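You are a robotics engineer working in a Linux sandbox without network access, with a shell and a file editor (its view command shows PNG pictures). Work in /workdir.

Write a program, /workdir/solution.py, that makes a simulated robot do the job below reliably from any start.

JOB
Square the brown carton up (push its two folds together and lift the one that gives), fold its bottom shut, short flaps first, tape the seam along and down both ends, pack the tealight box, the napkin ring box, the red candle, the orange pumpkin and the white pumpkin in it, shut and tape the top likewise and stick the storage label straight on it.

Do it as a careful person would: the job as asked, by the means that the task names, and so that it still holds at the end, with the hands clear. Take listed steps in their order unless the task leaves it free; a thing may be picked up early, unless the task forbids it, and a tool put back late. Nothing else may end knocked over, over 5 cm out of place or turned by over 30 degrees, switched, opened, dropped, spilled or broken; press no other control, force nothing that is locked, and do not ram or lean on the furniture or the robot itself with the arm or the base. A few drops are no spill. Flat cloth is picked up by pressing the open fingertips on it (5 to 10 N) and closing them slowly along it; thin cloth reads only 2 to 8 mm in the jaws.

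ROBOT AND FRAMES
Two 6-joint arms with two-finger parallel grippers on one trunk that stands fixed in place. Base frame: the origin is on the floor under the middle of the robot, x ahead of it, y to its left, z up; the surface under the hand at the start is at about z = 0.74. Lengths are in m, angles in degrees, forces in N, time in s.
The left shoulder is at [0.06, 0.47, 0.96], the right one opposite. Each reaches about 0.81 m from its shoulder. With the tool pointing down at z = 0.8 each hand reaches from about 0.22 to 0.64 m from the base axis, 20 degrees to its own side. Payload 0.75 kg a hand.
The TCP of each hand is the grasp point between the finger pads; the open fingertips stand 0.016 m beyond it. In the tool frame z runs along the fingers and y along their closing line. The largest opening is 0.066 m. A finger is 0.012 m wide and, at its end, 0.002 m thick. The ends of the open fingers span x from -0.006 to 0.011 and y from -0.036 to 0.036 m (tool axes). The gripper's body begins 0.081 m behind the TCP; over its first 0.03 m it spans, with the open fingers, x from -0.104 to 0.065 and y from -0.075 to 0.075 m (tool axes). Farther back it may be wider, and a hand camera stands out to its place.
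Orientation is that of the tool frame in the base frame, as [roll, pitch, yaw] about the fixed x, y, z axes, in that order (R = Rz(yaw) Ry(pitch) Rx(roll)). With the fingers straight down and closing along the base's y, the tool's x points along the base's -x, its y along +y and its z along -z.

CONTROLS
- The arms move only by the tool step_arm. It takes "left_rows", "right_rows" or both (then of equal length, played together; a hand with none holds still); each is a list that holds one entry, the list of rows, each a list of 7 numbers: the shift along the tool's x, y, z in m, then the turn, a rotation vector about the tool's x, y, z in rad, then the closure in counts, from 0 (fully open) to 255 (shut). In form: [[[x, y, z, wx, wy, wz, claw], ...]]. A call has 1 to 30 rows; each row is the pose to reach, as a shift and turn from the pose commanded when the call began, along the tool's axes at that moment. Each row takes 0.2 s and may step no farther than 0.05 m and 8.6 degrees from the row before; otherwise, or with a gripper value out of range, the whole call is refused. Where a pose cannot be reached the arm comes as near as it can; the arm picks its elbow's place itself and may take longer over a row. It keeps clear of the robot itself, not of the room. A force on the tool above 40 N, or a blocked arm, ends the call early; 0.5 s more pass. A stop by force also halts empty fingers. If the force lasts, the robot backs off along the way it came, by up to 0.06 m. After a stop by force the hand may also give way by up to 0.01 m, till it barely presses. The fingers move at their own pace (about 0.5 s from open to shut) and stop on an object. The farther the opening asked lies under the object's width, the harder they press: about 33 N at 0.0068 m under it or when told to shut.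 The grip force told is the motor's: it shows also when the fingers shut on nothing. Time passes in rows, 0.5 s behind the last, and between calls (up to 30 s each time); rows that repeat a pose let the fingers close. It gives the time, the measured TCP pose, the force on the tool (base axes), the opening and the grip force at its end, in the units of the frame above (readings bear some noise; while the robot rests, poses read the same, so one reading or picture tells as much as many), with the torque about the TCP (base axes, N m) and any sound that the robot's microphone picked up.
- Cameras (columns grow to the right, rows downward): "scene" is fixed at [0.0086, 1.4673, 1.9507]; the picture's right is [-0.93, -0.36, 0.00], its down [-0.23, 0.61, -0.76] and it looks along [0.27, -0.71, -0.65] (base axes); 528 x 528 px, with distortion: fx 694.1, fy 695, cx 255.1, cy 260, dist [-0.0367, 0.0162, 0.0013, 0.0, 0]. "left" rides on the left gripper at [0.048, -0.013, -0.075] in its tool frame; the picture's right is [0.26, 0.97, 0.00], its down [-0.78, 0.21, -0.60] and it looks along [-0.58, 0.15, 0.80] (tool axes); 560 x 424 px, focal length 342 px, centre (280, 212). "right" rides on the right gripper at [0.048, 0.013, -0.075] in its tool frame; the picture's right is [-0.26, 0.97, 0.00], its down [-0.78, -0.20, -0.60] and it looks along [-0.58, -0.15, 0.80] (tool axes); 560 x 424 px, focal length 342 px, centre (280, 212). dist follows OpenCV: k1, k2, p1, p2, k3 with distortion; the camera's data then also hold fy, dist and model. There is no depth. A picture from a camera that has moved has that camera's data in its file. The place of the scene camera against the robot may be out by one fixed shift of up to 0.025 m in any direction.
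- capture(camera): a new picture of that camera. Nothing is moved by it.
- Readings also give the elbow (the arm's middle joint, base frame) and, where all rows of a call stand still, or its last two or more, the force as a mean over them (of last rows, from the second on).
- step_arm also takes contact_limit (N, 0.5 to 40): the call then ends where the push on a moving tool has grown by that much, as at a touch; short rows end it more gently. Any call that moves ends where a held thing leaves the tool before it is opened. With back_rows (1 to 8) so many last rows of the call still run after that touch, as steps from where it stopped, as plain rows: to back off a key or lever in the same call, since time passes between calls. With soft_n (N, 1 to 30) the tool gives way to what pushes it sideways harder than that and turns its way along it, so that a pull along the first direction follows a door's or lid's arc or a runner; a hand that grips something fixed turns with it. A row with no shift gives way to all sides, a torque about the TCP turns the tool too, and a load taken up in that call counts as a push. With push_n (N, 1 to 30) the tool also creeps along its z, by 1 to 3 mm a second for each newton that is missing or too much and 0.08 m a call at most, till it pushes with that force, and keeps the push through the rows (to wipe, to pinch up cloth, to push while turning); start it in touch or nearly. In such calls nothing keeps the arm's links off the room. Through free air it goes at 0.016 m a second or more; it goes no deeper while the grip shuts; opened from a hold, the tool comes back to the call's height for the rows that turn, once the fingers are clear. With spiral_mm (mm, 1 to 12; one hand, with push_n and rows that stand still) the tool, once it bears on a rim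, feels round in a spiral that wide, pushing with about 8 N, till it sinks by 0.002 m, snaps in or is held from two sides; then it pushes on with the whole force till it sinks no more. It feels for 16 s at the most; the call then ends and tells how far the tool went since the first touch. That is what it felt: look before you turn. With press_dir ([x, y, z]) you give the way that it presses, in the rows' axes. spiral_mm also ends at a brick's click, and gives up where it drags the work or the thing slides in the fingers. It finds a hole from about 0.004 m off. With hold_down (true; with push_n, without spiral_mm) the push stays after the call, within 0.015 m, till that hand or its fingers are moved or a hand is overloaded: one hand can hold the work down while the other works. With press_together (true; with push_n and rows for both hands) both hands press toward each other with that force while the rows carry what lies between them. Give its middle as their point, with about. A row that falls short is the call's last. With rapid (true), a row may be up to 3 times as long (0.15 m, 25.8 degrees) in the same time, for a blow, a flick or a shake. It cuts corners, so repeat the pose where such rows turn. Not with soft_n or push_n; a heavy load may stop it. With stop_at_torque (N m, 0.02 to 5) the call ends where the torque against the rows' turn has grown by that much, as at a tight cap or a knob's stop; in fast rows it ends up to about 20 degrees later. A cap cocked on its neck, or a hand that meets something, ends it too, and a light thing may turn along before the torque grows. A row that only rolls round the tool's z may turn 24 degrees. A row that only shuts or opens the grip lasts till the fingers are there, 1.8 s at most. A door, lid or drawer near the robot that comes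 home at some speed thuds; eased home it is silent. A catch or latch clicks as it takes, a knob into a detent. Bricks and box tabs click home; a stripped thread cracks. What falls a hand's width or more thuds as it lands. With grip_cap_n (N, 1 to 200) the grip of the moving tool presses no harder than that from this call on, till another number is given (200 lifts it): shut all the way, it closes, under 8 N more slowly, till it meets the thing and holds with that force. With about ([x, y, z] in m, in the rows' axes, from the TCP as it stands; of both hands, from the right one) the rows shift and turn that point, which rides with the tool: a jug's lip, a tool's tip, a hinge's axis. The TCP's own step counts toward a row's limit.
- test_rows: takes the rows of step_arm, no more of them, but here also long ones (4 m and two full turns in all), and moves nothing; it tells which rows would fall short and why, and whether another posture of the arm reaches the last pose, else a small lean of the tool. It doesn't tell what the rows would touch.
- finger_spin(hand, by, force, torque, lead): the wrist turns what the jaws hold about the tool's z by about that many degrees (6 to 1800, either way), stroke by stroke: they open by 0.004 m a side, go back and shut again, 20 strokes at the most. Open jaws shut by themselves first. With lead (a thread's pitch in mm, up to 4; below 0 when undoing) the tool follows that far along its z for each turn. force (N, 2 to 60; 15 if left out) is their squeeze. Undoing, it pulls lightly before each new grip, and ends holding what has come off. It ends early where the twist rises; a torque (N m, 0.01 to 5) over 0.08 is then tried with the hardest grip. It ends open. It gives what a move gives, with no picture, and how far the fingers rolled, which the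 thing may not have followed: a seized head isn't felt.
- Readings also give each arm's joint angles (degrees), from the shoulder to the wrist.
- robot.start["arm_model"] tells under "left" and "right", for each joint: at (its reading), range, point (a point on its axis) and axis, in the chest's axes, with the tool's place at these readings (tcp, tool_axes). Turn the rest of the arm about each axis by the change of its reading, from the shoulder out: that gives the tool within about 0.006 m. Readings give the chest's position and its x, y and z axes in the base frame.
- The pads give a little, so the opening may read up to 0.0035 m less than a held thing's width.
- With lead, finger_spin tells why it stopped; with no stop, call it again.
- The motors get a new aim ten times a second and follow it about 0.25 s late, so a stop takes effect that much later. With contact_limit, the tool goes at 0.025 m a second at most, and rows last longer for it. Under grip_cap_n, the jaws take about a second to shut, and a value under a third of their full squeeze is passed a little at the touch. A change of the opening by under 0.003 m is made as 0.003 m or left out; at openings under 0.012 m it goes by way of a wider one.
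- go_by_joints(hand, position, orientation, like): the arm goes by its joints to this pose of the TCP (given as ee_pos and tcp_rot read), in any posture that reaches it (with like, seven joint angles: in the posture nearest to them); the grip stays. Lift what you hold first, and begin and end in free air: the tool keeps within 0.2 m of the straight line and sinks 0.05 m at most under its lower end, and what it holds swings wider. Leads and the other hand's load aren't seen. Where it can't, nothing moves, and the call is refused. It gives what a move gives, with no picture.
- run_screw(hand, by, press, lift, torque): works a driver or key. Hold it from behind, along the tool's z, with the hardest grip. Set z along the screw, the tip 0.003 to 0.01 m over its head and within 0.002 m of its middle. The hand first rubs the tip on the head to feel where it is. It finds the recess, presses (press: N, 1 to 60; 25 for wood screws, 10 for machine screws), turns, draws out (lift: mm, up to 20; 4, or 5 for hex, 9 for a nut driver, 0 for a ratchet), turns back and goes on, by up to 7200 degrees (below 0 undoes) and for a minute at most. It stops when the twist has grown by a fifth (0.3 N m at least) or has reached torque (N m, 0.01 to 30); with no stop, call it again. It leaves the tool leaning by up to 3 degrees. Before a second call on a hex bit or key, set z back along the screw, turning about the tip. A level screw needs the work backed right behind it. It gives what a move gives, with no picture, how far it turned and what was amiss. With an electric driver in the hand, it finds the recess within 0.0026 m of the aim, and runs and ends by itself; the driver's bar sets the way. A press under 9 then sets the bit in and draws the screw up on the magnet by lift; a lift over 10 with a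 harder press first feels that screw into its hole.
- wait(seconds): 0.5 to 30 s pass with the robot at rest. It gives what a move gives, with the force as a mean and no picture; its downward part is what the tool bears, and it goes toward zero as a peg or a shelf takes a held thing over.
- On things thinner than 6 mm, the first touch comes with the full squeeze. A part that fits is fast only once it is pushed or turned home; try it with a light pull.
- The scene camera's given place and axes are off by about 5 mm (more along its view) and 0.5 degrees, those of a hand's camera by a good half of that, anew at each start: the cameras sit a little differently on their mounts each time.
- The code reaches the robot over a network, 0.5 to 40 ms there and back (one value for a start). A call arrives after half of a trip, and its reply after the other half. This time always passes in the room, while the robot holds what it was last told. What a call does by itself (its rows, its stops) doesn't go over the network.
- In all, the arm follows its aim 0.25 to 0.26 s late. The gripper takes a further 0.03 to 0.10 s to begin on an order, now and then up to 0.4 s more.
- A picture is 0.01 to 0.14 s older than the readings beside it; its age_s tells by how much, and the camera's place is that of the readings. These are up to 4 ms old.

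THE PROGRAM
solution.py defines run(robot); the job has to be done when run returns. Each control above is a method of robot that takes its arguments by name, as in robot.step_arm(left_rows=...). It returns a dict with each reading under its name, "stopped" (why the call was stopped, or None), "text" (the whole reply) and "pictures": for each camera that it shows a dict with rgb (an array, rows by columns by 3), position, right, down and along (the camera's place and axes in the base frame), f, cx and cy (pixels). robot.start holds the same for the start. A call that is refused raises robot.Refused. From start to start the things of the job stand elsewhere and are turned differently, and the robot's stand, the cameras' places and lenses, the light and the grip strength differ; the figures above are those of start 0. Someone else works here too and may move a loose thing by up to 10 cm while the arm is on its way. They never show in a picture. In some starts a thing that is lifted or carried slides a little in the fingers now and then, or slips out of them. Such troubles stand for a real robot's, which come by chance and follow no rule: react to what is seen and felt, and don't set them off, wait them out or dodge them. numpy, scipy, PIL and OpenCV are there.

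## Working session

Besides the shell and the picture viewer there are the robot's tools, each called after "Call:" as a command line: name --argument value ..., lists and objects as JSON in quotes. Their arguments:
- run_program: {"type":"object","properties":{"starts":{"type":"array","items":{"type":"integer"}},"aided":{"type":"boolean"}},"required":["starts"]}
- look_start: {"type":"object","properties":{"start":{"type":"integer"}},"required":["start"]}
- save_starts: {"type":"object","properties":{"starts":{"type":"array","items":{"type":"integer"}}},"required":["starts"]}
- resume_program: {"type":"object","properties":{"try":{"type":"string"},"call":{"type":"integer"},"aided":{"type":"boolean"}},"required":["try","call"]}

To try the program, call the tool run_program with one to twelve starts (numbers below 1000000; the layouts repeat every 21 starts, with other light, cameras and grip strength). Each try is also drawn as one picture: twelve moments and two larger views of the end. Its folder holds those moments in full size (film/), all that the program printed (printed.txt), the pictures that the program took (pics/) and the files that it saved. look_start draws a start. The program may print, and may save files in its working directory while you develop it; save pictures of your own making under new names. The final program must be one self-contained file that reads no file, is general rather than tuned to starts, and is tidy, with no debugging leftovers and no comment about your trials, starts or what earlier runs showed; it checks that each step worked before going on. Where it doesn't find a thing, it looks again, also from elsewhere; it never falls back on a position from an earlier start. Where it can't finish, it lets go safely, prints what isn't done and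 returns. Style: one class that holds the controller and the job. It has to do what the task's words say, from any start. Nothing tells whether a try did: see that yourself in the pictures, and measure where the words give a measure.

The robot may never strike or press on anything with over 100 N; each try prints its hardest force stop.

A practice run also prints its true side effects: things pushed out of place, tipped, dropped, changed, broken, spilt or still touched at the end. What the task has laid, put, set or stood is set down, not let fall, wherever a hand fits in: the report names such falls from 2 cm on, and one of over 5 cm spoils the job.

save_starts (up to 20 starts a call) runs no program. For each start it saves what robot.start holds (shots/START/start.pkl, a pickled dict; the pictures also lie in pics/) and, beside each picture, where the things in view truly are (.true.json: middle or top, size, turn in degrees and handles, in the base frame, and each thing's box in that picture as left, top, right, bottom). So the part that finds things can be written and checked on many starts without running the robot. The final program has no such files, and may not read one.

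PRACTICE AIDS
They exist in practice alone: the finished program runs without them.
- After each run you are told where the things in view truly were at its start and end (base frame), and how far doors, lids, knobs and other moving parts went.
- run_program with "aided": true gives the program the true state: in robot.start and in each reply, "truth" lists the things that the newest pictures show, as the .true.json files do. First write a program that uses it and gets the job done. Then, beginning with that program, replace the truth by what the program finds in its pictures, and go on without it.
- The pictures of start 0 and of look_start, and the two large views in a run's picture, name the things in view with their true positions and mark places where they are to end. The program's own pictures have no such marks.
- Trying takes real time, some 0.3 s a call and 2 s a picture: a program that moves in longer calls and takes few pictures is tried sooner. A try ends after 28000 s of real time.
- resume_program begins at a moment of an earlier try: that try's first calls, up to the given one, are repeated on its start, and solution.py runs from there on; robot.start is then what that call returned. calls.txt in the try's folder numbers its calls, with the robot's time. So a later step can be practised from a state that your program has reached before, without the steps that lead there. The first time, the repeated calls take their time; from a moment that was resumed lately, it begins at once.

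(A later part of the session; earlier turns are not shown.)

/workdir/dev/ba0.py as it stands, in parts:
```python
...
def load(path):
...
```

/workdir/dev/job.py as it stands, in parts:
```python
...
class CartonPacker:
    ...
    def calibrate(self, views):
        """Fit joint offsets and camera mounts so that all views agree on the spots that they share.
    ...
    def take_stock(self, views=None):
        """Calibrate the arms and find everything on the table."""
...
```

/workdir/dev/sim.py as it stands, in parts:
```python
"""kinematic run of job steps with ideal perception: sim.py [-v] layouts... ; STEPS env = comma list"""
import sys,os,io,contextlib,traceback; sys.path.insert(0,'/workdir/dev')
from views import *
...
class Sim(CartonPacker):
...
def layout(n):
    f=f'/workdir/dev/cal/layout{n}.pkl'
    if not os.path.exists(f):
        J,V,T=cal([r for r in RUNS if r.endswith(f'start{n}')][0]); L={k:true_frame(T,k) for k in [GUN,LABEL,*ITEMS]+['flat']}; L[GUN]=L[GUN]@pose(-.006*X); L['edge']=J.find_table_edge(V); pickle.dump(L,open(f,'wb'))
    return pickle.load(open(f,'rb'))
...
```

```bash
cd /workdir; cat src/30_see.py src/35_things.py; ls -la runs/095_start14/v | head -50
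```

```text
    # ---------------------------------------------------------------- finding things

    @staticmethod
    def top_view(views, frame, half, step, layer=None):
        """What the views show on a frame's xy plane, averaged: rows along y, columns along x.

        It is their log colour, or else a layer, such as how much each pixel is of a kind of colour.
        """
        xs, ys = np.meshgrid(np.arange(-half[0], half[0] + step / 2, step), np.arange(-half[1], half[1] + step / 2, step))
        points = apply(frame, np.stack([xs, ys, np.zeros_like(xs)], -1))
        total, weights = 0, 1e-9
        for view in views:
            pixels, depth = project(view, points)
            pixels = np.clip(pixels, -9, 2000).astype(np.float32)
            inside = np.minimum(cv2.distanceTransform(np.pad(view.clear, 1).astype(np.uint8), cv2.DIST_L2, 3), 30)
            rays = points - view.frame[:3, 3]
            sharpness = np.abs(rays @ frame[:3, 2]) / np.linalg.norm(rays, axis=-1) ** 2
            weight = (cv2.remap(inside[1:-1, 1:-1], pixels, None, cv2.INTER_LINEAR) * (depth > 0) * sharpness ** 4)[..., None]
            values = (layer(view) if layer else np.log(view.rgb + 6.0)).astype(np.float32)
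            total = total + weight * np.atleast_3d(cv2.remap(values, pixels, None, cv2.INTER_LINEAR, borderMode=cv2.BORDER_REPLICATE))
            weights = weights + weight
        return (total / weights).astype(np.float32), points

    def balance_colours(self, views):
        """Note how each camera renders the table, against which all colours are judged."""
        for hand, arm in self.arms.items():
            above = self.top_view([view for view in views if view.hand == hand], pose([0.5, 0, TABLE]), (0.2, 0.5), 0.004)[0]
            arm.wood = np.median(above[above[..., 0] > 1], axis=0)

    def tint(self, view, *colours):
        """How surely each pixel has one of these colours; white in the shade is told by the wood around it."""
        if view.tints is None:
            wood = self.arms[view.hand].wood
            picture, around = np.log(cv2.GaussianBlur(view.rgb + 6.0, (0, 0), 0.7)), np.log(cv2.medianBlur(view.rgb, 255) + 6.0)
            view.tints = colour_kinds(picture - wood)
            shaded = colour_kinds(picture - around)["white"] * colour_kinds(picture - wood + 1)["white"]
            view.tints["white"] = np.maximum(view.tints["white"], shaded)
        return sum(view.tints[colour] for colour in colours)

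    def spot(self, name, views, lie, near=None, within=0):
        """Roughly where a thing is that lies in a given way: where the view from above best matches its coloured parts."""
        parts = [(colours, points @ lie[:3, :3].T) for colours, points in shown_parts(name, lie) if colours]
        level = TABLE + lie[2, 3] + parts[-1][1][:, 2].mean()
        frame, half = (pose([0.52, 0, level]), (0.4, 0.85)) if near is None else (pose([*near[:2, 3], level]), (within + 0.2,) * 2)
        step, size = 0.003, int(max(np.abs(points).max() for _, points in parts) / 0.003) + 16
        layers = {}
        for colours in {colours for colours, _ in parts}:
            layers[colours], places = self.top_view(views, frame, half, step, lambda view: self.tint(view, *colours))
        allowed = places[..., 0] > self.table_edge - 0.03
        for other, place in self.things.items():
            if other != name:
                middle = apply(place, SHAPES[other][-1][1].mean(0))
                allowed &= np.linalg.norm((places - middle)[..., :2], axis=-1) > (0.03 if other in ITEMS else 0.08)
        if name in ITEMS:
            allowed &= np.linalg.norm(places - SHOULDER["left"], axis=-1) < 0.86
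        if near is not None:
            allowed &= np.linalg.norm(places - frame[:3, 3], axis=-1) < within
        best = (-np.inf, None)
        for yaw in [0] if name in ROUND else range(-90, 270 if name == GUN else 90, 5):
            score = 0
            for colours, layer in layers.items():
                shape = np.zeros((2 * size + 1,) * 2, np.float32)
                for points in [points for wanted, points in parts if wanted == colours]:
                    outline = (points @ turn(Z, -yaw))[:, :2] / step + size
                    cv2.fillConvexPoly(shape, cv2.convexHull(np.round(outline).astype(np.int32)), 1)
                rim = cv2.dilate(shape, np.ones((17, 17))) - cv2.dilate(shape, np.ones((3, 3)))
                score = score + cv2.filter2D(layer, -1, shape / shape.sum() - (1 + (colours == ("white",))) * rim / rim.sum())
            score = np.where(allowed, score, -1)
            if score.max() > best[0]:
                best = (score.max(), pose([*places.reshape(-1, 3)[score.argmax(), :2], TABLE], turn(Z, yaw)) @ lie)
        return best[1], best[0]

    def edge_profiles(self, view, pixels, normals, colours):
        """How clearly an edge crosses each of the short lines that run through pixels along their normals."""
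        lines = (pixels[:, None] + np.arange(-SEARCH, SEARCH + 1)[:, None] * normals[:, None]).astype(np.float32)

        def read(layer, aside=0):
            shift = (aside * normals[:, None, ::-1] * [1, -1]).astype(np.float32)
            return cv2.remap(layer.astype(np.float32), lines + shift, None, cv2.INTER_LINEAR)

        picture = np.log(cv2.GaussianBlur(view.rgb + 15.0, (0, 0), 0.8))
        slopes = np.array([np.gradient(read(picture, aside), axis=1) for aside in (-4, -2, 0, 2, 4)])
        slope = np.linalg.norm(slopes.mean(0), axis=-1)
        strength = np.tanh(np.maximum(slope - np.linalg.norm(slopes.std(0), axis=-1) - 0.006, 0) / 0.04)
        strength *= slope >= ndimage.maximum_filter1d(slope, 3)
        if colours:
            tint = read(self.tint(view, *colours))
            strength *= 0.3 + 0.7 * np.clip(np.roll(tint, 3, axis=1) - np.roll(tint, -3, axis=1), 0, 1)
        return strength, read(cv2.erode(np.pad(view.clear[1:-1, 1:-1], 1).astype(np.uint8), np.ones((9, 9)))) > 0.99

    def fit_edges(self, views, vertices, outlines, spread):
        """Values, expected within their spread of zero, that lay a model's edges on the edges in the views.

        vertices(values) gives the model's points, outlines(view, values) its edges in a view.
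        Also tells what share of the edges was found.
        """
        free = np.diag(spread)[np.array(spread) > 0]
        x = np.zeros(len(free))
        for scale in (1.0, 0.5, 0.2):
            moved = np.array([vertices((x + step) @ free) for step in np.vstack([0 * x, 0.01 * np.eye(len(x))])])
            found = []
            for view in views:
                for lines, shares, colours in outlines(view, x @ free):
                    start, way = moved[:, lines[:, 0]], moved[:, lines[:, 1]] - moved[:, lines[:, 0]]
                    pixels, depth = project(view, start + shares * way)
                    ahead = project(view, start[0] + (shares + 0.01) * way[0])[0]
                    normals = unit((ahead - pixels[0])[:, ::-1] * [1, -1] + 1e-9)
                    inside = (depth[0] > 0.05) & (np.abs(pixels[0] - view.centre) < view.centre).all(1)
                    if inside.any():
                        found.append((((pixels[1:] - pixels[0]) * normals).sum(-1).T[inside] / 0.01,
                                      *self.edge_profiles(view, pixels[0, inside], normals[inside], colours)))
            if not found:
                return x @ free, 0.0
            slopes, strength, clear = map(np.vstack, zip(*found))
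            rows, mean, scatter = np.arange(len(slopes)), 0 * x, np.eye(len(x)) * scale ** 2
            for blur in np.geomspace(1 + 5 * scale, 1.2, 9):
                reach = np.arange(-int(2.5 * blur), int(2.5 * blur) + 1)
                nearby = np.max([np.roll(strength, k, axis=1) * np.exp(-0.5 * (k / blur) ** 2) for k in reach], axis=0)
                nearby = np.where(clear, nearby, 0.3)
                nearby[:, [0, -1]] = 0
                trials = self.dice.multivariate_normal(mean, scatter, 700)
                at = np.clip(np.round(trials @ slopes.T).astype(int) + SEARCH, 0, 2 * SEARCH)
                best = np.argsort(((x + trials) ** 2).sum(1) * 0.002 - nearby[rows, at].mean(1))[:30]
                mean, scatter = trials[best].mean(0), 1.3 * np.cov(trials[best].T) + 0.05 * scatter
            x = x + mean
        seen = clear[rows, at[best[0]]]
        return x @ free, nearby[rows, at[best[0]]][seen].sum() / (seen.sum() + 5)

    def fit_thing(self, name, views, frame, spread=(0.006, 0.006, 0.0015, 0, 0, 0.08)):
        """Shift and turn a thing's frame till its outline fits the views; also tell how well it does."""
        parts = shown_parts(name, frame)

        def placed(values):
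            return frame @ small_motion(values[:3], values[3:] * (name not in ROUND))

        def vertices(values):
            return apply(placed(values), np.vstack([points for _, points in parts]))

        def outlines(view, values):
            first, points = 0, vertices(values)
            for colours, part in parts:
                pixels = project(view, points[first:first + len(part)])[0].astype(np.float32)
                ring = first + cv2.convexHull(pixels, returnPoints=False)[:, 0]
                first += len(part)
                yield *along_lines(points, np.column_stack([ring, np.roll(ring, -1)]), 0.004), colours

        values, quality = self.fit_edges(views, vertices, outlines, spread)
        return placed(values), quality

    def fit_carton(self, views, carton, shift=0.012, yaw=4, skew=3, flaps=5):
        """Adjust a state of the carton to the views, by about these amounts; also tell how well it fits."""
        def changed(values):
            skew, height = carton.skew + values[4], TOP if carton.lower.any() else CREASE[0] + FLAP
            if carton.frame[2, 2] < 0.5:
                height = lying_carton(np.eye(4), skew + 90).frame[2, 3]
            frame = pose([*carton.frame[:2, 3], TABLE + height] + values[:3], turn(Z, values[3]) @ carton.frame[:3, :3])
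            return carton_at(frame, skew, carton.upper + values[5:], carton.lower)

        def vertices(values):
            return np.vstack([apply(frame, corners(-half, half)) for frame, half in carton_solids(changed(values))])

        def outlines(view, values):
            points = vertices(values)
            lines, shares = along_lines(points, np.vstack([BLOCK_EDGES + k for k in range(0, len(points), 8)]), 0.012)
            spots = points[lines[:, 0]] * (1 - shares) + points[lines[:, 1]] * shares
            shown = ~hidden(view.frame[:3, 3], spots, carton_solids(changed(values)))
            yield lines[shown], shares[shown], None

        values, quality = self.fit_edges(views, vertices, outlines, [shift, shift, 0.003, yaw, skew, *np.ones(4) * flaps])
        return changed(values), quality

    def find_table_edge(self, views):
        """The x at which the table begins."""
        wood, places = self.top_view(views, pose([0.28, 0, TABLE]), (0.14, 0.55), 0.003, lambda view: self.tint(view, "wood"))
        share = wood[..., 0].mean(0)
        return places[0, np.cumsum(share - 0.55).argmin(), 0]

    def spot_flat_carton(self, views):
        """Roughly the frame of the flat carton's lower long wall, by its outline and the slots between its flaps."""
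        picture, places = self.top_view(views, pose([0.45, 0.0, TABLE + 0.012]), (0.38, 0.56), 0.002)
        picture = cv2.GaussianBlur(picture, (0, 0), 0.8)
        slopes = np.stack([cv2.Sobel(picture, -1, 1, 0), cv2.Sobel(picture, -1, 0, 1)], -1)
        xs, ys = np.meshgrid(*[np.arange(-0.29, 0.291, 0.002)] * 2)
        best = (-np.inf, None)
        for yaw in range(-40, 41):
            axes = turn(Z, yaw)[:2, :2]
            x, y = np.moveaxis(np.stack([xs, ys], -1) @ axes, -1, 0)
            x, y = np.abs(x), y - 0.085
            ends = (np.abs(x - 0.14) < 0.004) & (np.abs(y + 0.085) < 0.205)
            folds = (x < 0.14) & ((np.abs(np.abs(y + 0.085) - 0.205) < 0.004) | (np.abs(y + 0.05) < 0.006) & (x > 0.055))
            score = sum(cv2.filter2D(np.tanh(np.linalg.norm(slopes @ axis, axis=-1) / 0.4), -1, lines.astype(float))
                        for axis, lines in zip(axes.T, (ends, folds)))
            if score.max() > best[0]:
                place = places[np.unravel_index(score.argmax(), score.shape)]
                best = (score.max(), pose([*place[:2], TABLE], turn(Z, yaw)) @ pose([0, 0.085, 0]))
        return best[1]

    # ---------------------------------------------------------------- taking things

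    def resting(self, name, frame):
        """Where a thing comes to rest under a frame: on the table, or on the carton's floor."""
        frame = pose([*frame[:2, 3], TABLE + REST_HEIGHT[name]], aim(Z, np.copysign(1, frame[2, 2]) * frame[:3, 1]))
        return pose(FLOOR * self.inside(frame) * Z) @ frame

    def recognise(self, name, views, near=None, within=0.13):
        """Note where a thing lies, if the views show it clearly."""
        fits = []
        for lie in GUN_LIES if name == GUN and self.gun_out else [pose(REST_HEIGHT[name] * Z)]:
            frame, match = self.spot(name, views, lie, near, within)
            frame = pose(FLOOR * self.inside(frame) * Z) @ frame
            if lie[2, 2] < 1:
                frame = self.fit_thing(name, views, frame, (*(0.011 - 0.01 * np.abs(lie[2, :3])), 0.06, 0.12, 0.12))[0]
            frame, quality = self.fit_thing(name, views, frame)
            self.report_thing(name, frame, match, quality)
            if match > LEAST_MATCH.get(name, 0.4) and quality > (0.35 if self.inside(frame) or self.gun_out else 0.25):
                fits.append((match ** 2 * quality, frame))
        if fits:
            self.things[name] = max(fits, key=lambda fit: fit[0])[1]
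        return bool(fits)

    def locate(self, hand, name):
        """Look for a thing where it was last seen, then from other sides, then all over the table."""
        last, views = self.things.get(name), []
        for where in ((0, 62, 0.3), (35, 55, 0.38), (-35, 55, 0.38)) if last is not None else ():
            views.append(self.view_of(hand, apply(last, 0.085 * X * (name == GUN)), *where))
            if self.recognise(name, views, last):
                return
        self.rest(OTHER[hand])
        for x, y in ((0.35, 0.15), (0.58, 0.15), (0.58, 0.4), (0.58, 0.65), (0.35, 0.65), (0.35, 0.4)):
            views.append(self.view_of(hand, np.array([x, -SIDE[hand] * y, TABLE]), 0, 62, 0.4))
        if not self.recognise(name, views):
            raise Unfinished(f"the {name} is not to be seen")

    def come_to(self, hand, name, approach):
        """Find a thing and approach it, again if it has moved meanwhile; gives the plan that approach() made."""
        quality = 0
        for _ in range(4):
            if quality < GOOD_FIT:
                self.locate(hand, name)
            plan = approach()
            self.settle(hand)
            view, last = self.look(hand), self.things[name]
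            frame, quality = self.fit_thing(name, [view], last)
            ray = (frame - view.frame)[:3, 3]
            frame[:3, 3] += ray * (last - frame)[2, 3] / ray[2]
            self.report_thing(name, frame, 0, quality)
            if quality > 0.18 and gap(frame, last)[0] < 0.008:
                return plan
            self.things[name] = frame
        raise Unfinished(f"the {name} does not stay where it is seen")

    def grasp(self, hand, name, force, widest=None):
        """Shut a hand on a thing."""
        arm, widths = self.arms[hand], HELD_WIDTH.get(name, ITEM_WIDTH)
        self.claw(6, force, **{hand: SHUT})
        self.say("grasp", name, arm.width, self.reply[f"{hand}_finger_force"])
        if not widths[0] < arm.width < (widest or widths[1]):
            self.claw(**{hand: OPEN})
            raise Unfinished(f"the fingers miss the {name}")
        arm.holds, arm.grip = name, inverse(self.tool(hand)) @ self.things.pop(name)

    def release(self, hand, width=0.066):
        """Open a hand, and note where what it held now lies."""
        arm = self.arms[hand]
        self.things[arm.holds] = self.resting(arm.holds, self.tool(hand) @ arm.grip)
        arm.holds, arm.load, arm.point = None, None, TIP * Z
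        self.claw(3, 200, **{hand: closure(width)})

    def set_down(self, hand):
        """Lay what a hand holds on a free part of the table."""
        arm = self.arms[hand]

        def lower(x, y, yaw):
            place = pose([x, -SIDE[hand] * y, TABLE + 0.023], turn(Z, yaw) @ turn(Y, 55 * (arm.holds == LABEL)))
            return [pose(height * Z) @ place @ inverse(arm.grip) for height in (0.1, 0.03 * (arm.holds == LABEL))]

        spots = itertools.product((0.45, 0.37, 0.53), (0.35, 0.45, 0.25, 0.15), range(0, 360, 45))
        path = self.begin(hand, lower, list(spots), self.room("table")).path
        self.move(0.06, **{hand: path[1]})
        self.release(hand)
        self.move(**{hand: path[0]})
total 17768
drwxr-xr-x 2 agent agent   4096 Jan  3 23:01 .
drwxr-xr-x 5 agent agent   4096 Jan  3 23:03 ..
-rw-r--r-- 1 agent agent  43310 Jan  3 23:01 0005_left.jpg
-rw-r--r-- 1 agent agent 953481 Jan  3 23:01 0005_left.pkl
-rw-r--r-- 1 agent agent  61712 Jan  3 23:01 0006_right.jpg
-rw-r--r-- 1 agent agent 953550 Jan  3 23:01 0006_right.pkl
-rw-r--r-- 1 agent agent  46477 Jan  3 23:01 0009_left.jpg
-rw-r--r-- 1 agent agent 953646 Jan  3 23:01 0009_left.pkl
-rw-r--r-- 1 agent agent  59637 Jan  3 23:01 0010_right.jpg
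-rw-r--r-- 1 agent agent 953646 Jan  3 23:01 0010_right.pkl
-rw-r--r-- 1 agent agent  44829 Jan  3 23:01 0013_left.jpg
-rw-r--r-- 1 agent agent 953487 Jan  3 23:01 0013_left.pkl
-rw-r--r-- 1 agent agent  58634 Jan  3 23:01 0014_right.jpg
-rw-r--r-- 1 agent agent 953435 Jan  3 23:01 0014_right.pkl
-rw-r--r-- 1 agent agent  44785 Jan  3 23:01 0017_left.jpg
-rw-r--r-- 1 agent agent 953617 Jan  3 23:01 0017_left.pkl
-rw-r--r-- 1 agent agent  70300 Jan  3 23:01 0018_right.jpg
-rw-r--r-- 1 agent agent 953661 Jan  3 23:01 0018_right.pkl
-rw-r--r-- 1 agent agent  45781 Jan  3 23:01 0021_left.jpg
-rw-r--r-- 1 agent agent 953483 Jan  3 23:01 0021_left.pkl
-rw-r--r-- 1 agent agent  59201 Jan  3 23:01 0022_right.jpg
-rw-r--r-- 1 agent agent 953477 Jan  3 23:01 0022_right.pkl
-rw-r--r-- 1 agent agent  50293 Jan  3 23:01 0025_left.jpg
-rw-r--r-- 1 agent agent 953582 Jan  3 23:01 0025_left.pkl
-rw-r--r-- 1 agent agent  59253 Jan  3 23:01 0026_right.jpg
-rw-r--r-- 1 agent agent 953590 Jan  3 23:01 0026_right.pkl
-rw-r--r-- 1 agent agent  48662 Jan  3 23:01 0029_left.jpg
-rw-r--r-- 1 agent agent 953619 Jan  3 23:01 0029_left.pkl
-rw-r--r-- 1 agent agent  58054 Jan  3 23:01 0030_right.jpg
-rw-r--r-- 1 agent agent 953661 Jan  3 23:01 0030_right.pkl
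-rw-r--r-- 1 agent agent  44763 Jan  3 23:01 0033_left.jpg
-rw-r--r-- 1 agent agent 953422 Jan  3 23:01 0033_left.pkl
-rw-r--r-- 1 agent agent  64075 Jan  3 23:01 0034_right.jpg
-rw-r--r-- 1 agent agent 953422 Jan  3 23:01 0034_right.pkl
-rw-r--r-- 1 agent agent  45452 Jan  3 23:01 0037_left.jpg
-rw-r--r-- 1 agent agent 953489 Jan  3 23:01 0037_left.pkl
-rw-r--r-- 1 agent agent  65316 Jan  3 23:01 0038_right.jpg
-rw-r--r-- 1 agent agent 953487 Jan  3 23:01 0038_right.pkl
```

```bash
cd /workdir; grep -n "COLOURS = " -A62 src/10_ctrl.py | sed -n '7,62p' | cut -d- -f2-; cat src/15_plan.py
```

```text
           "orange": [(0.45, -0.55, -1.3, 0.4), (0.16, -0.52, -0.8, 0.4), (0.3, -0.27, -0.4, 0.6), (0.18, 0.0, 0.1, 0.7)],
           "white": [(-0.31, 0.42, -0.1, 2.0), (-0.24, 0.34, 0.55, 2.0)]}

# The loose things, each as convex parts with their colours, and how high its frame lies above the table.
GUN, LABEL = "tape gun", "label"
ROLL = lathe([(0.0535, -0.024), (0.0535, 0.024)], (0.137, 0.027))
PUMPKIN = lathe([(0.021, -0.019), (0.026, -0.011), (0.027, -0.002), (0.0245, 0.009), (0.016, 0.018)])
SHAPES = {"tealight box": [(("green",), corners((-0.041, -0.021, -0.018), (0.041, 0.021, 0.018)))],
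          "napkin ring box": [(("blue",), corners((-0.045, -0.0225, -0.02), (0.045, 0.0225, 0.02)))],
          "red candle": [(("red",), lathe([(0.024, -0.019), (0.024, 0.019)]))],
          "orange pumpkin": [(("orange",), PUMPKIN)],
          "white pumpkin": [(("white",), PUMPKIN)],
          LABEL: [(("white",), corners((-0.057, -0.038, 0), (0.057, 0.038, 0)))],
          GUN: [(("red",), corners((-0.047, -0.0105, -0.014), (0.081, 0.0105, 0.014))),
                (("red",), lathe([(0.037, 0.024)], (0.137, 0.027))),
                (("red", "orange"), ROLL)]}
PLATE = np.array([(x, y, -0.029) for x, y in ((0.059, -0.015), (0.19, -0.029), (0.238, -0.041), (0.245, -0.03), (0.162, 0.046), (0.059, 0.046))])
GUN_FROM_BELOW = [((), PLATE), (("red",), corners((-0.047, -0.0105, -0.014), (0.059, 0.0105, 0.014))),
                  (("red", "orange"), ROLL[ROLL[:, 1] > 0.05])]
REST_HEIGHT = {"tealight box": 0.018, "napkin ring box": 0.02, "red candle": 0.019, "orange pumpkin": 0.019,
               "white pumpkin": 0.019, LABEL: 0.075, GUN: 0.029}
ITEMS = ("tealight box", "napkin ring box", "red candle", "orange pumpkin", "white pumpkin")
SEARCH = 50
DROOP = 12
ROUND = ("red candle", "orange pumpkin", "white pumpkin")
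ROLLER, ROLLER_RADIUS = np.array([0.2405, -0.035, 0.0]), 0.012
GUN_GRIP = pose([0.0655, 0, 0.012], aim(-Z, -Y))
GUN_MASS, GUN_MIDDLE = 0.5, (0.128, 0.01, 0)
GUN_LIES = [pose(height * Z, turn(Y, -slope) @ turn(X, roll))
            for height, slope, roll in ((0.029, 0, 0), (0.022, 0, 180), (0.0165, 7, 90), (0.027, 21, -90))]
GUN_TURNS = list(itertools.product((68, 60), (0, -15, -30, 15, -45, 35, -70, 60, -100), (0, 3, 5, 7, 9, 11)))

# Taping: the roller's run along the seam and its press there, its heights on an end wall, and the spots to be covered.
SEAM, TOP_PRESS = (-0.1, 0.114), 7.0
END_SPOTS = np.array([0.014, 0.033, 0.052])
TAPE_SPOTS = [*[(np.array([0, -END, z]), -Y) for z in (0.008, 0.028, 0.048)],
              *[(np.array([0, y, TOP]), Z) for y in np.linspace(-0.109, 0.109, 12)],
              *[(np.array([0, END, z]), Y) for z in (0.048, 0.028, 0.008)]]

# Between which openings the jaws hold a thing.
HELD_WIDTH, ITEM_WIDTH = {GUN: (0.017, 0.027), LABEL: (-0.002, 0.004)}, (0.034, 0.06)

# How well a thing's colours have to match its shape, at the least.
LEAST_MATCH = {GUN: 0.9, LABEL: 0.15, "white pumpkin": 0.25}


def colour_kinds(picture):
    """How surely each pixel of a picture, in logs against the table, is of each kind of colour."""
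    red, green, blue = np.moveaxis(picture, -1, 0)
    fits = {}
    for name, samples in COLOURS.items():
        distance = [(red - green - r) ** 2 + (blue - green - b) ** 2 + (green - np.clip(green, dark, light)) ** 2 for r, b, dark, light in samples]
        fits[name] = np.exp(-np.min(distance, axis=0) / 0.015) + 1e-30
    total = sum(fits.values())
    return {name: (fit / total).astype(np.float32) for name, fit in fits.items()}


    # ---------------------------------------------------------------- planning moves

    def room(self, *without):
        """Solids of the furniture, the loose things and the carton, but for those named."""
        solids = [] if "table" in without else [block(np.eye(4), [0, -1, 0], [1.2, 1, TABLE])]
        solids += self.fixtures
        for name, frame in self.things.items():
            if name not in without:
                solids += thing_solids(name, frame)
        return solids + ([] if "carton" in without or not self.carton else carton_solids(self.carton) + self.contents())

    def contents(self):
        """Solids of the items in the carton."""
        return [solid for name, frame in self.packed.items() for solid in thing_solids(name, self.carton.frame @ frame)]

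    def margin(self, hand, q, solids, width=0.066):
        """How far an arm, its hand and what it holds keep from solids in a posture."""
        arm = self.arms[hand]
        joints, tool = arm_chain(hand, q + arm.offsets)[0], self.tool_at(hand, q)
        points = [apply(tool, HAND_POINTS), apply(tool, finger_points(width))]
        if arm.holds:
            points += [apply(frame, block_points(-half, half, 0.025) if len(half) == 3 else lathe([half, half * [1, -1]]))
                       for frame, half in thing_solids(arm.holds, tool @ arm.grip)]
        upper_arm = pose((joints[1] + joints[2]) / 2, aim(joints[2] - joints[1], X + Y)), np.array([0.05, 0.15])
        return min(clearance(np.vstack(points), [*solids, upper_arm]), clearance(np.linspace(joints[2], joints[3], 12), solids, 0.095) - 0.045)

    def route(self, hand, target):
        """Postures by way of which an arm gets to a target posture clear of everything, and without holding the gun flat.

        Ways are grown at random from both ends till two of them can be joined.
        """
        armed = self.arms[hand].holds == GUN
        ends = np.array([self.arms[hand].goal, target])
        behind = block(pose([0.69, 0.1, TABLE], turn(Y, 38)), [0, -0.45, 0.12], [0.2, 0.45, 0.45])
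        groups = [self.room(), self.arm_solids(OTHER[hand]), [behind]]
        margins = np.array([[self.margin(hand, q, solids) for q in ends] for solids in groups])
        steepest = max(0.4, *[abs(self.tool_at(hand, q)[2, 2]) for q in ends]) + 0.03 if armed else 1

        def is_clear(q):
            gain = 0.04 * 0.99 ** tried * np.linalg.norm((ends - q) * SWEEP, axis=1)
            return abs(self.tool_at(hand, q)[2, 2]) <= steepest and all(
                self.margin(hand, q, solids) > min(0.03, *(near + gain)) - 0.004 for solids, near in zip(groups, margins))

        def is_open(start, end):
            return all(map(is_clear, self.dice.permutation(stages([start, end], 0.4))))

        def step_from(q):
            if self.dice.uniform() < 0.3:
                up, back = self.dice.uniform(0, 0.16), self.dice.uniform(0, 0.07) * self.dice.integers(2)
                return nearest_posture(hand, pose(up * Z) @ arm_chain(hand, q)[2] @ pose(-back * Z), q)[0]
            high = ends[self.dice.integers(2, size=6), range(6)]
            high[:3] = high[0] * self.dice.uniform(0.3, 1), *np.radians([-25, 115 if armed else 80])
            if armed:
                high[3:5] = np.copysign((1.5, 0.38), high[3:5])
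            return q + min(1, self.dice.uniform(0, min(1.5, 0.2 + tried / 20))) * (self.dice.normal(high, min(0.4, tried / 300)) - q)

        ways = [[ends[0]]], [[ends[1]]]
        for tried in range(1200):
            own, others = ways[tried % 2], ways[1 - tried % 2]
            way = own[int(len(own) * self.dice.uniform() ** 2)]
            if tried:
                way = [*way, step_from(way[-1])]
                if not (in_range(way[-1], 0.01) and way[-1][2] > 0.25 and is_open(*way[-2:])):
                    continue
                own.append(way)
            for other in sorted(others, key=lambda other: np.linalg.norm((other[-1] - way[-1]) * SWEEP))[:3]:
                if is_open(way[-1], other[-1]):
                    route = other + way[::-1] if tried % 2 else way + other[::-1]
                    if tried > 100: self.say("route", hand, tried, len(route), margins.ravel())
                    return self.straighten(hand, route, is_open)[1:]
        raise Unfinished(f"the {hand} arm finds no free way")

    def straighten(self, hand, route, is_open):
        """Cut a route's corners; what the hand holds is to go a short way, low and over the table."""
        arm = self.arms[hand]

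        def effort(way):
            places = np.array([apply(self.tool_at(hand, q), arm.point / 2) for q in (way[0], *stages(way, 1))])
            risks = 1 + 4 * (places[1:, 2] - TABLE) + 40 * np.maximum(self.table_edge + 0.12 - places[1:, 0], 0)
            return np.linalg.norm(np.diff(places, axis=0), axis=1) @ risks + 0.03 * np.abs(np.diff(way, axis=0)).sum()

        for _ in range(6 if arm.holds else 1):
            for k in range(len(route) - 2, 0, -1):
                if is_open(route[k - 1], route[k + 1]):
                    del route[k]
                    continue
                for _ in range(25 if arm.holds else 0):
                    toward = route[k - 1] + self.dice.uniform(size=6) * (route[k + 1] - route[k - 1]) - route[k]
                    way = [route[k - 1], self.dice.normal(route[k] + self.dice.uniform(size=6) ** 3 * toward, 0.08), route[k + 1]]
                    if in_range(way[1], 0.01) and effort(way) < effort(route[k - 1:k + 2]) and is_open(*way[:2]) and is_open(*way[1:]):
                        route[k] = way[1]
        return route

    def travel(self, hand, q):
        self.swing(**{hand: self.route(hand, q)})

    def follow(self, hand, q, path):
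        """Postures along a path of poses, beginning with q at the first; None if the arm cannot follow."""
        try:
            return self.track({hand: q}, {hand: path}, 0.15, 50, 0.03)[hand]
        except Unfinished:
            return None

    def best(self, hand, path_of, options, solids, width=0.066, enough=0.015, onward=False):
        """The option whose path a hand can follow with most room, the earlier ones being preferred.

        Gives the option, the posture to begin in and the room; None if there is no path to follow.
        With onward, the hand is to go straight to the path from where it is.
        """
        best, top = None, -np.inf
        for rank, option in enumerate(options):
            liking = -0.005 * rank / len(options)
            if top > enough + liking - 1e-4:
                break
            path = path_of(*option)
            if not all(self.postures(hand, tool) for tool in path):
                continue
            for q in (self.follow(hand, self.arms[hand].goal, path[:1]) or [])[-1:] if onward else self.postures(hand, path[0]):
                chain = self.follow(hand, q, path)
                if chain:
                    room = min(self.margin(hand, step, solids, width) for step in chain)
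                    straight = max(0, 0.3 - min(abs(step[4]) for step in chain))
                    merit = min(room, enough) + liking - straight / 40 - 1e-6 * np.abs(q - self.arms[hand].goal).sum()
                    if merit > top:
                        best, top = SimpleNamespace(option=option, path=path, posture=q, room=room), merit
        return best

    def can(self, *choices):
        """Whether there is room for the best of some choices."""
        found = self.best(*choices)
        return found is not None and found.room > -0.004

    def plan(self, hand, path_of, options=((),), solids=(), width=0.066, onward=False):
        """Like best, where the job cannot go on without a path."""
        found = self.best(hand, path_of, options, solids, width, onward=onward)
        if found is None or found.room < -0.012:
            raise Unfinished(f"the {hand} hand has no {'room' if found else 'reach'} for its {path_of.__name__}")
        self.say("plan", hand, path_of.__name__, [o for o in found.option if np.ndim(o) < 2], round(found.room * 1e3), *(np.degrees([self.arms[hand].goal, found.posture]).round().astype(int) if getattr(self, "verbose", 0) else ()))
        return found

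    def begin(self, hand, path_of, options=((),), solids=(), width=0.066):
        """Plan a path and bring the hand to its beginning."""
        found = self.plan(hand, path_of, options, solids, width)
        self.travel(hand, found.posture)
        return found

    def rest(self, *hands):
        for hand in hands:
            self.travel(hand, np.radians(GUN_REST if self.arms[hand].holds == GUN else REST))

    def aim_camera(self, hand, target, bearing=0, slope=55, distance=0.35):
        """Bring a hand's camera to face a target, from a bearing beside the way to its shoulder."""
        arm = self.arms[hand]
        home = unit((SHOULDER[hand] - target) * [1, 1, 0])
        solids = self.room() + self.arm_solids(OTHER[hand])
        choices = []
        for aside, lower, farther, roll in itertools.product((0, -20, 20, -40, 40), (0, -12, 12), (0, 0.06), range(0, 360, 45)):
            way = turn(Z, bearing + aside) @ turn(np.cross(home, Z), slope - lower) @ home
            tool = pose(target + (distance + farther) * way, aim(-way, home) @ turn(Z, roll)) @ inverse(arm.mount)
            choices += [(np.abs(q - arm.goal).sum() + abs(aside) / 8 + abs(lower) / 6 + 30 * farther, q)
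                        for q in self.postures(hand, tool, 0.1)]
        for _, q in sorted(choices, key=lambda choice: choice[0]):
            if self.margin(hand, q, solids) > 0.035:
                return self.travel(hand, q)
        raise Unfinished(f"the {hand} camera cannot be brought to face {np.round(target, 2)}")

    def view_of(self, hand, target, *where):
        self.aim_camera(hand, target, *where)
        self.pause(0.5)
        return self.look(hand)
```

```bash
cd /workdir/dev; cat sim.py | head -70; cat sim_stubs.py; cat > /tmp/t14.py <<'EOF'
import sys,glob,time,faulthandler; sys.path.insert(0,'/workdir/dev')
faulthandler.dump_traceback_later(200,exit=True)
from sim import *
J=Sim(layout(5))
class K(CartonPacker):
    def say(s,*a): print(round(time.time()-t0,1),*a,flush=True)
    def report_carton(s,c,q,v): s.say('carton',q)
    def report_thing(s,n,f,m,q): s.say(n,m,q,f[:3,3])
K_=K(J.robot); t0=time.time()
views=[pickle.load(open(f,'rb')) for f in sorted(glob.glob('/workdir/runs/095_start14/v/*.pkl'))]
K_.calibrate(views); K_.take_stock(views); print(K_.table_edge)
import resource; print(resource.getrusage(resource.RUSAGE_SELF).ru_maxrss/1e6)
EOF
python /tmp/t14.py; ls -la --time-style=full-iso ../runs/095_start14 ../runs/095_start13 | head -30
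```

```text
"""kinematic run of job steps with ideal perception: sim.py [-v] layouts... ; STEPS env = comma list"""
import sys,os,io,contextlib,traceback; sys.path.insert(0,'/workdir/dev')
from views import *
import warnings; warnings.simplefilter('ignore')
class Fake:
    class Refused(Exception): pass
    def __init__(s): s.start=pickle.load(open('/workdir/shots/5/start.pkl','rb')); s.t=0; s.n=0
    def rep(s):
        s.n+=1; d=dict(time=s.t,stopped=None,text='heard: rip snap')
        for k,a in s.J.arms.items():
            T=arm_chain(k,a.goal)[2]
            d.update({k+'_ee_pos':T[:3,3],k+'_tcp_rot':Rotation.from_matrix(T[:3,:3]).as_euler('xyz',degrees=True),k+'_joint angles':np.degrees(np.insert(a.goal,2,0)),k+'_width':max(0.066*(1-a.claw/255),getattr(s.J,'fake_width',0) if a.claw==255 else 0),k+'_force':np.zeros(3),k+'_finger_force':0})
        return d
    def step_arm(s,**k):
        for n,r in k.items():
            if n.endswith('_rows') and n!='back_rows':
                r=np.array(r[0]); P=[np.eye(4)]+[small_motion(x[:3],x[3:6]) for x in r]; m=len(r)
                g=np.array([gap(a,b) for a,b in zip(P,P[1:])]).max(0)
                assert g[0]<.15 and g[1]<25.8,g
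        s.t+=0.2*m+.5; return s.rep()
    def wait(s,seconds): s.t+=seconds; return s.rep()
    def go_by_joints(s,**k): return s.rep()
class Sim(CartonPacker):
    def __init__(s,L):
        R=Fake(); R.J=s; super().__init__(R); s.worst={}; s.verbose=os.environ.get("Q")
        for h in HANDS: s.jump(h,np.radians(SURVEY[0]))
        s.table_edge=L['edge']; s.carton=lying_carton(L['flat'],2); s.things={k:L[k] for k in SHAPES if k in L}
        s.fixtures.append(block(s.things[LABEL], [-0.034, -0.061, -0.075], [0.086, 0.061, 0])); s.gun_home=L[GUN]
    def say(s,*a):
        print(*[round(float(x),3) if isinstance(x,(float,np.floating)) else x for x in a])
        if a[0]=='plan' and a[4]<4 and a[2] not in('roll','up'): s.worst[a[2]]=min(a[4],s.worst.get(a[2],99))
        if a[0]=='work place' and len(a[5])>1: s.worst[a[5]]='%.0f,%.0f,%d'%(a[1]*100,a[2]*100,a[3])
        if a[0]=='plan' and a[2] in('roll','up'): s.worst[a[2]]=s.worst.get(a[2],'')+' '+','.join(str(x) for x in a[3])
        if a[0]=='tuck': s.worst['tuck']=s.worst.get('tuck','')+' %.0f'%a[2]
        if a[0]=='gain' and a[2]>.015: s.worst['g']=s.worst.get('g','')+' %s%.0f'%(a[1][0],a[2]*1e3)
    def st(s,*a): pass
    def see_carton(s,hands=HANDS,**k):
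        for h,b in zip(hands,(-35,25)): s.aim_camera(h,s.carton.frame[:3,3]+.02*Z,b,50,.37)
        return []
    def look(s,h): return None
    def play(s,tracks,*a,**k):
        super().play(tracks,*a,**k)
        if s.arms['right'].holds==GUN and 'right' in tracks:
            for q in tracks['right']:
                T=s.tool_at('right',q)
                if apply(T,s.arms['right'].point)[2]>.8 and abs(T[2,2])>.4: s.worst['twist']=max(s.worst.get('twist',0),round(float(abs(T[2,2])),2))
        m=s.margin('left',s.arms['left'].goal,s.arm_solids('right'),s.arms['left'].width)
        if m<.004: print('ARMS',round(m*1e3)); s.worst['arms_'+s.step]=min(round(m*1e3),s.worst.get('arms_'+s.step,99))
exec(open('/workdir/dev/sim_stubs.py').read())
def layout(n):
    f=f'/workdir/dev/cal/layout{n}.pkl'
    if not os.path.exists(f):
        J,V,T=cal([r for r in RUNS if r.endswith(f'start{n}')][0]); L={k:true_frame(T,k) for k in [GUN,LABEL,*ITEMS]+['flat']}; L[GUN]=L[GUN]@pose(-.006*X); L['edge']=J.find_table_edge(V); pickle.dump(L,open(f,'wb'))
    return pickle.load(open(f,'rb'))
def one(n):
    out=io.StringIO(); t=time.time(); J=Sim(layout(n)); res='ok'
    with contextlib.redirect_stdout(out):
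        try:
            for J.step in os.environ.get('STEPS',ALL).split(';'): print('##',J.step); eval('J.'+J.step+('' if '(' in J.step else '()'))
        except Unfinished as e: res=f'FAIL {J.step}: {e}'; res+=' @'+' '.join(f'{f.name}:{f.lineno}' for f in traceback.extract_tb(e.__traceback__)[2:5])
    return (out.getvalue() if '-v' in sys.argv else '')+f'{n} {res} t={J.robot.t:.0f} calls={J.robot.n} cpu={time.time()-t:.0f} {J.worst}'
if __name__=='__main__':
    from multiprocessing import Pool
    for r in Pool(2).imap(one,[int(a) for a in sys.argv[1:] if a[0]!='-'] or [int(r.split('start')[1]) for r in RUNS]): print(r)
ALL='clear_way;square_up;stand_up;fold_short_flaps;fold_long_flaps;seal;lay_down;set_upright;rest("right");pack_all;fold_short_flaps;fold_long_flaps;seal;lay_label;smooth_label'
def feel(s,way,most,*hands): s.move(**{h:s.shifted(h,way*most*.4) for h in hands})
Sim.feel=feel; Sim.mark=lambda *a:0
Sim.report_thing=Sim.report_gun=lambda *a,**k:0
Sim.spot=lambda s,name,views,lie,near=None,*a:(near,2)
Sim.fit_thing=lambda s,name,views,frame,*a:(frame,.6)
def grasp(s,hand,name,force,w=None): s.fake_width=np.mean(HELD_WIDTH.get(name,ITEM_WIDTH))+.001; CartonPacker.grasp(s,hand,name,force)
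Sim.take_stock=lambda s:0
def complain(s,t): s.worst['T']=s.worst.get('T','')+'|'+str(t)[4:]; print('TROUBLE',t)
Sim.complain=complain
Sim.look_inside=lambda s,n,near,w:w<.1
Sim.check_carton=lambda *a:0
Sim.check_tape=lambda s:setattr(s,"taped",False)
Sim.grasp=grasp
Sim.fake_width=.003
Sim.report_carton=lambda *a:0
Sim.fit_carton=lambda s,v,c,*a,**k:(c,.6)
def upright(s): s.carton=carton_at(s.work_place()@pose(.058*Z),lower=(90,)*4); s.rest('right')
def pack_all(s):
    for n in ITEMS: s.pack(n)
Sim.upright=upright; Sim.pack_all=pack_all
Sim.report_label=lambda *a:0
Sim.fit_thing=lambda s,name,views,frame,*a:(frame,.41)
def closed(s):
    s.upright(); s.carton.upper[:]=90
    for n in ITEMS: s.things.pop(n)
Sim.closed=closed
if os.environ.get('WP'):
    WP=[float(v) for v in os.environ['WP'].split(',')]
    Sim.work_place=lambda s,*a:pose([*WP[:2],TABLE],turn(Z,WP[2]))
Sim.look=lambda s,h:SimpleNamespace(rgb=1,frame=s.tool(h)@s.arms[h].mount)
Sim.report_dangle=lambda *a:0
Sim.inside=lambda s,f:CartonPacker.inside(s,f)
11.7 calibration 1501 1194 0.21982889662074157 186
18.6 carton 0.5903929698656493
20.4 tape gun 1.7362188 0.678097215597461 [ 0.3084 -0.4164  0.7697]
21.1 label 0.9263307 0.7954577047892023 [ 0.6649 -0.3177  0.8156]
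21.9 tealight box 0.7842781 0.6510560545911527 [0.4718 0.4048 0.7575]
22.6 napkin ring box 0.8339187 0.7552083298704662 [0.6081 0.2063 0.7596]
23.1 red candle 0.8548398 0.8786476367234801 [0.7226 0.1919 0.759 ]
23.6 orange pumpkin 0.81204885 0.7415032213908974 [0.4457 0.2805 0.7592]
24.0 white pumpkin 0.6209948 0.5655364751220401 [0.6336 0.3256 0.7612]
0.2660000000000001
0.476528
../runs/095_start13:
total 2224
drwxr-xr-x   5 agent agent   4096 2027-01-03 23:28:37.429639697 +0000 .
drwxr-xr-x 141 agent agent   4096 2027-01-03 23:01:27.193580113 +0000 ..
-rw-r--r--   1 agent agent  17136 1970-01-01 00:00:00.000000000 +0000 calls.txt
-rw-r--r--   1 agent agent  12406 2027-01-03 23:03:38.493733151 +0000 clear_way.pkl
drwxr-xr-x   2 agent agent   4096 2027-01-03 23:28:37.361639694 +0000 film
-rw-r--r--   1 agent agent 976116 1970-01-01 00:00:00.000000000 +0000 film.png
-rw-r--r--   1 agent agent  12428 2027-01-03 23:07:27.825697762 +0000 fold_long_flaps.pkl
-rw-r--r--   1 agent agent  12947 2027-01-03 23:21:13.832285198 +0000 fold_long_flaps2.pkl
-rw-r--r--   1 agent agent  12432 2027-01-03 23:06:19.695242203 +0000 fold_short_flaps.pkl
-rw-r--r--   1 agent agent  12949 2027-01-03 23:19:56.698644196 +0000 fold_short_flaps2.pkl
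-rw-r--r--   1 agent agent  12805 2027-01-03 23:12:42.577362581 +0000 lay_down.pkl
-rw-r--r--   1 agent agent  12975 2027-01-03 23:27:36.727126786 +0000 lay_label.pkl
-rw-r--r--   1 agent agent 814592 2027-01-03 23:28:05.997638548 +0000 log.pk
-rw-r--r--   1 agent agent  29303 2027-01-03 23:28:06.000175391 +0000 log.txt
-rw-r--r--   1 agent agent  12956 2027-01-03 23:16:43.681559581 +0000 pack_napkin.pkl
-rw-r--r--   1 agent agent  12975 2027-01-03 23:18:15.611193671 +0000 pack_orange.pkl
-rw-r--r--   1 agent agent  12954 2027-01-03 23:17:29.523711108 +0000 pack_red.pkl
-rw-r--r--   1 agent agent  12968 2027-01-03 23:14:36.751217186 +0000 pack_tealight.pkl
-rw-r--r--   1 agent agent  12974 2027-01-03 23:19:04.589686552 +0000 pack_white.pkl
drwxr-xr-x   2 agent agent  12288 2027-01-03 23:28:02.168417230 +0000 pics
-rw-r--r--   1 agent agent     42 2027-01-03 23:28:06.000175391 +0000 printed.txt
-rw-r--r--   1 agent agent  12975 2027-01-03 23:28:06.000175391 +0000 rest.pkl
-rw-r--r--   1 agent agent  12768 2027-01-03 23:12:01.819865931 +0000 seal.pkl
-rw-r--r--   1 agent agent  12942 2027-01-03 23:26:13.567855193 +0000 seal2.pkl
-rw-r--r--   1 agent agent  12808 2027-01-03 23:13:21.615625005 +0000 set_upright.pkl
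-rw-r--r--   1 agent agent  12969 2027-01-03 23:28:02.959969602 +0000 smooth_label.pkl
-rw-r--r--   1 agent agent    307 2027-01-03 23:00:56.141181198 +0000 solution.py
-rw-r--r--   1 agent agent  12470 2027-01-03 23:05:00.949587925 +0000 square_up.pkl
```

```bash
free -m; cat /sys/fs/cgroup/memory.max /sys/fs/cgroup/memory.peak /sys/fs/cgroup/memory.events 2>&1; cat /sys/fs/cgroup/memory/memory.limit_in_bytes /sys/fs/cgroup/memory/memory.oom_control 2>&1; dmesg 2>&1 | tail -5; df -h /workdir /tmp | cat; du -sh /workdir/runs; ls -la --time-style=full-iso /workdir/runs/095_start14 | cat
```

```text
               total        used        free      shared  buff/cache   available
Mem:            3984         361        3401          13         460        3622
Swap:              0           0           0
cat: /sys/fs/cgroup/memory.max: No such file or directory
cat: /sys/fs/cgroup/memory.peak: No such file or directory
cat: /sys/fs/cgroup/memory.events: No such file or directory
9223372036854771712
oom_kill_disable 0
under_oom 0
oom_kill 0
bash: line 195: dmesg: command not found
Filesystem      Size  Used Avail Use% Mounted on
/dev/vda        252G  6.8G   75G   9% /
/dev/vda        252G  6.8G   75G   9% /
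5.1G	/workdir/runs
total 992
drwxr-xr-x   5 agent agent   4096 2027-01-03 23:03:39.777584959 +0000 .
drwxr-xr-x 141 agent agent   4096 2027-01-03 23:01:27.193580113 +0000 ..
-rw-r--r--   1 agent agent    657 1970-01-01 00:00:00.000000000 +0000 calls.txt
drwxr-xr-x   2 agent agent   4096 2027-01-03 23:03:39.369584944 +0000 film
-rw-r--r--   1 agent agent 955297 1970-01-01 00:00:00.000000000 +0000 film.png
-rw-r--r--   1 agent agent  23124 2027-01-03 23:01:38.949580543 +0000 log.pk
-rw-r--r--   1 agent agent     65 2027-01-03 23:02:50.233583148 +0000 log.txt
drwxr-xr-x   2 agent agent   4096 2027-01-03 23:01:39.692292222 +0000 pics
-rw-r--r--   1 agent agent      0 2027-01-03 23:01:11.485878754 +0000 printed.txt
-rw-r--r--   1 agent agent    307 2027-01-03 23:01:11.231152659 +0000 solution.py
drwxr-xr-x   2 agent agent   4096 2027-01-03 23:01:39.753580572 +0000 v
```

```bash
cd /workdir/dev; cat mont.py; ls ../runs/095_start10/v | sed -n '/073/,/075/p' | grep jpg | head; python mont.py -c 3 -s 0.8 ../runs/095_start10/v/07{33,36,39,44}_right.jpg ../runs/095_start17/v/0894_right.jpg ../runs/095_start19/v/0835_right.jpg; grep -h "see label" ../runs/095_start*/log.txt | awk '$1=="[38"'
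```

```text
#!/usr/bin/env python3
"""mont.py [-c cols] [-s scale] [-g gamma] files... -> /tmp/a.png"""
import sys, argparse
from PIL import Image, ImageDraw
ap=argparse.ArgumentParser(); ap.add_argument('-c',type=int,default=3); ap.add_argument('-s',type=float,default=1); ap.add_argument('-g',type=float,default=0.7); ap.add_argument('-o',default='/tmp/a.png'); ap.add_argument('-b',default=None); ap.add_argument('f',nargs='+')
a=ap.parse_args()
ims=[Image.open(f).convert('RGB') for f in a.f]
if a.b: ims=[i.crop(tuple(map(int,a.b.split(',')))) for i in ims]
ims=[i.resize((int(i.width*a.s),int(i.height*a.s)),Image.LANCZOS).point(lambda v:min(255,int(255*(v/255)**a.g))) for i in ims]
w=max(i.width for i in ims); h=max(i.height for i in ims); c=min(a.c,len(ims))
W=Image.new('RGB',(w*c,h*((len(ims)+c-1)//c)))
d=ImageDraw.Draw(W)
for k,i in enumerate(ims):
    W.paste(i,((k%c)*w,(k//c)*h)); p=a.f[k].split('/'); d.text(((k%c)*w+3,(k//c)*h+2),(p[-3][4:]+' ' if len(p)>2 else '')+p[-1][:-4],fill=(0,255,255))
W.save(a.o)
0730_fit.jpg
0730_left.jpg
0733_right.jpg
0736_right.jpg
0739_right.jpg
0744_right.jpg
0754_right.jpg
[38 34s] see label m0.93 q0.76 [-4.  4. -1.] y1
[38 35s] see label m0.89 q0.74 [ 3.  1. -0.] y-0
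[38 35s] see label m0.94 q0.70 [-2. -2. -1.] y-0
[38 35s] see label m0.92 q0.76 [-1.  3.  1.] y0
[38 36s] see label m0.92 q0.67 [10. -1.  1.] y0
[38 35s] see label m0.92 q0.74 [-1.  5.  1.] y1
[38 34s] see label m0.83 q0.65 [ 1.  1. -0.] y1
[38 36s] see label m0.66 q0.66 [-6. -3. -0.] y-1
[38 35s] see label m0.78 q0.76 [-7.  0. -0.] y-0
[38 35s] see label m0.94 q0.79 [-3. -2.  1.] y-0
[38 35s] see label m0.95 q0.72 [-2.  2.  1.] y-0
```

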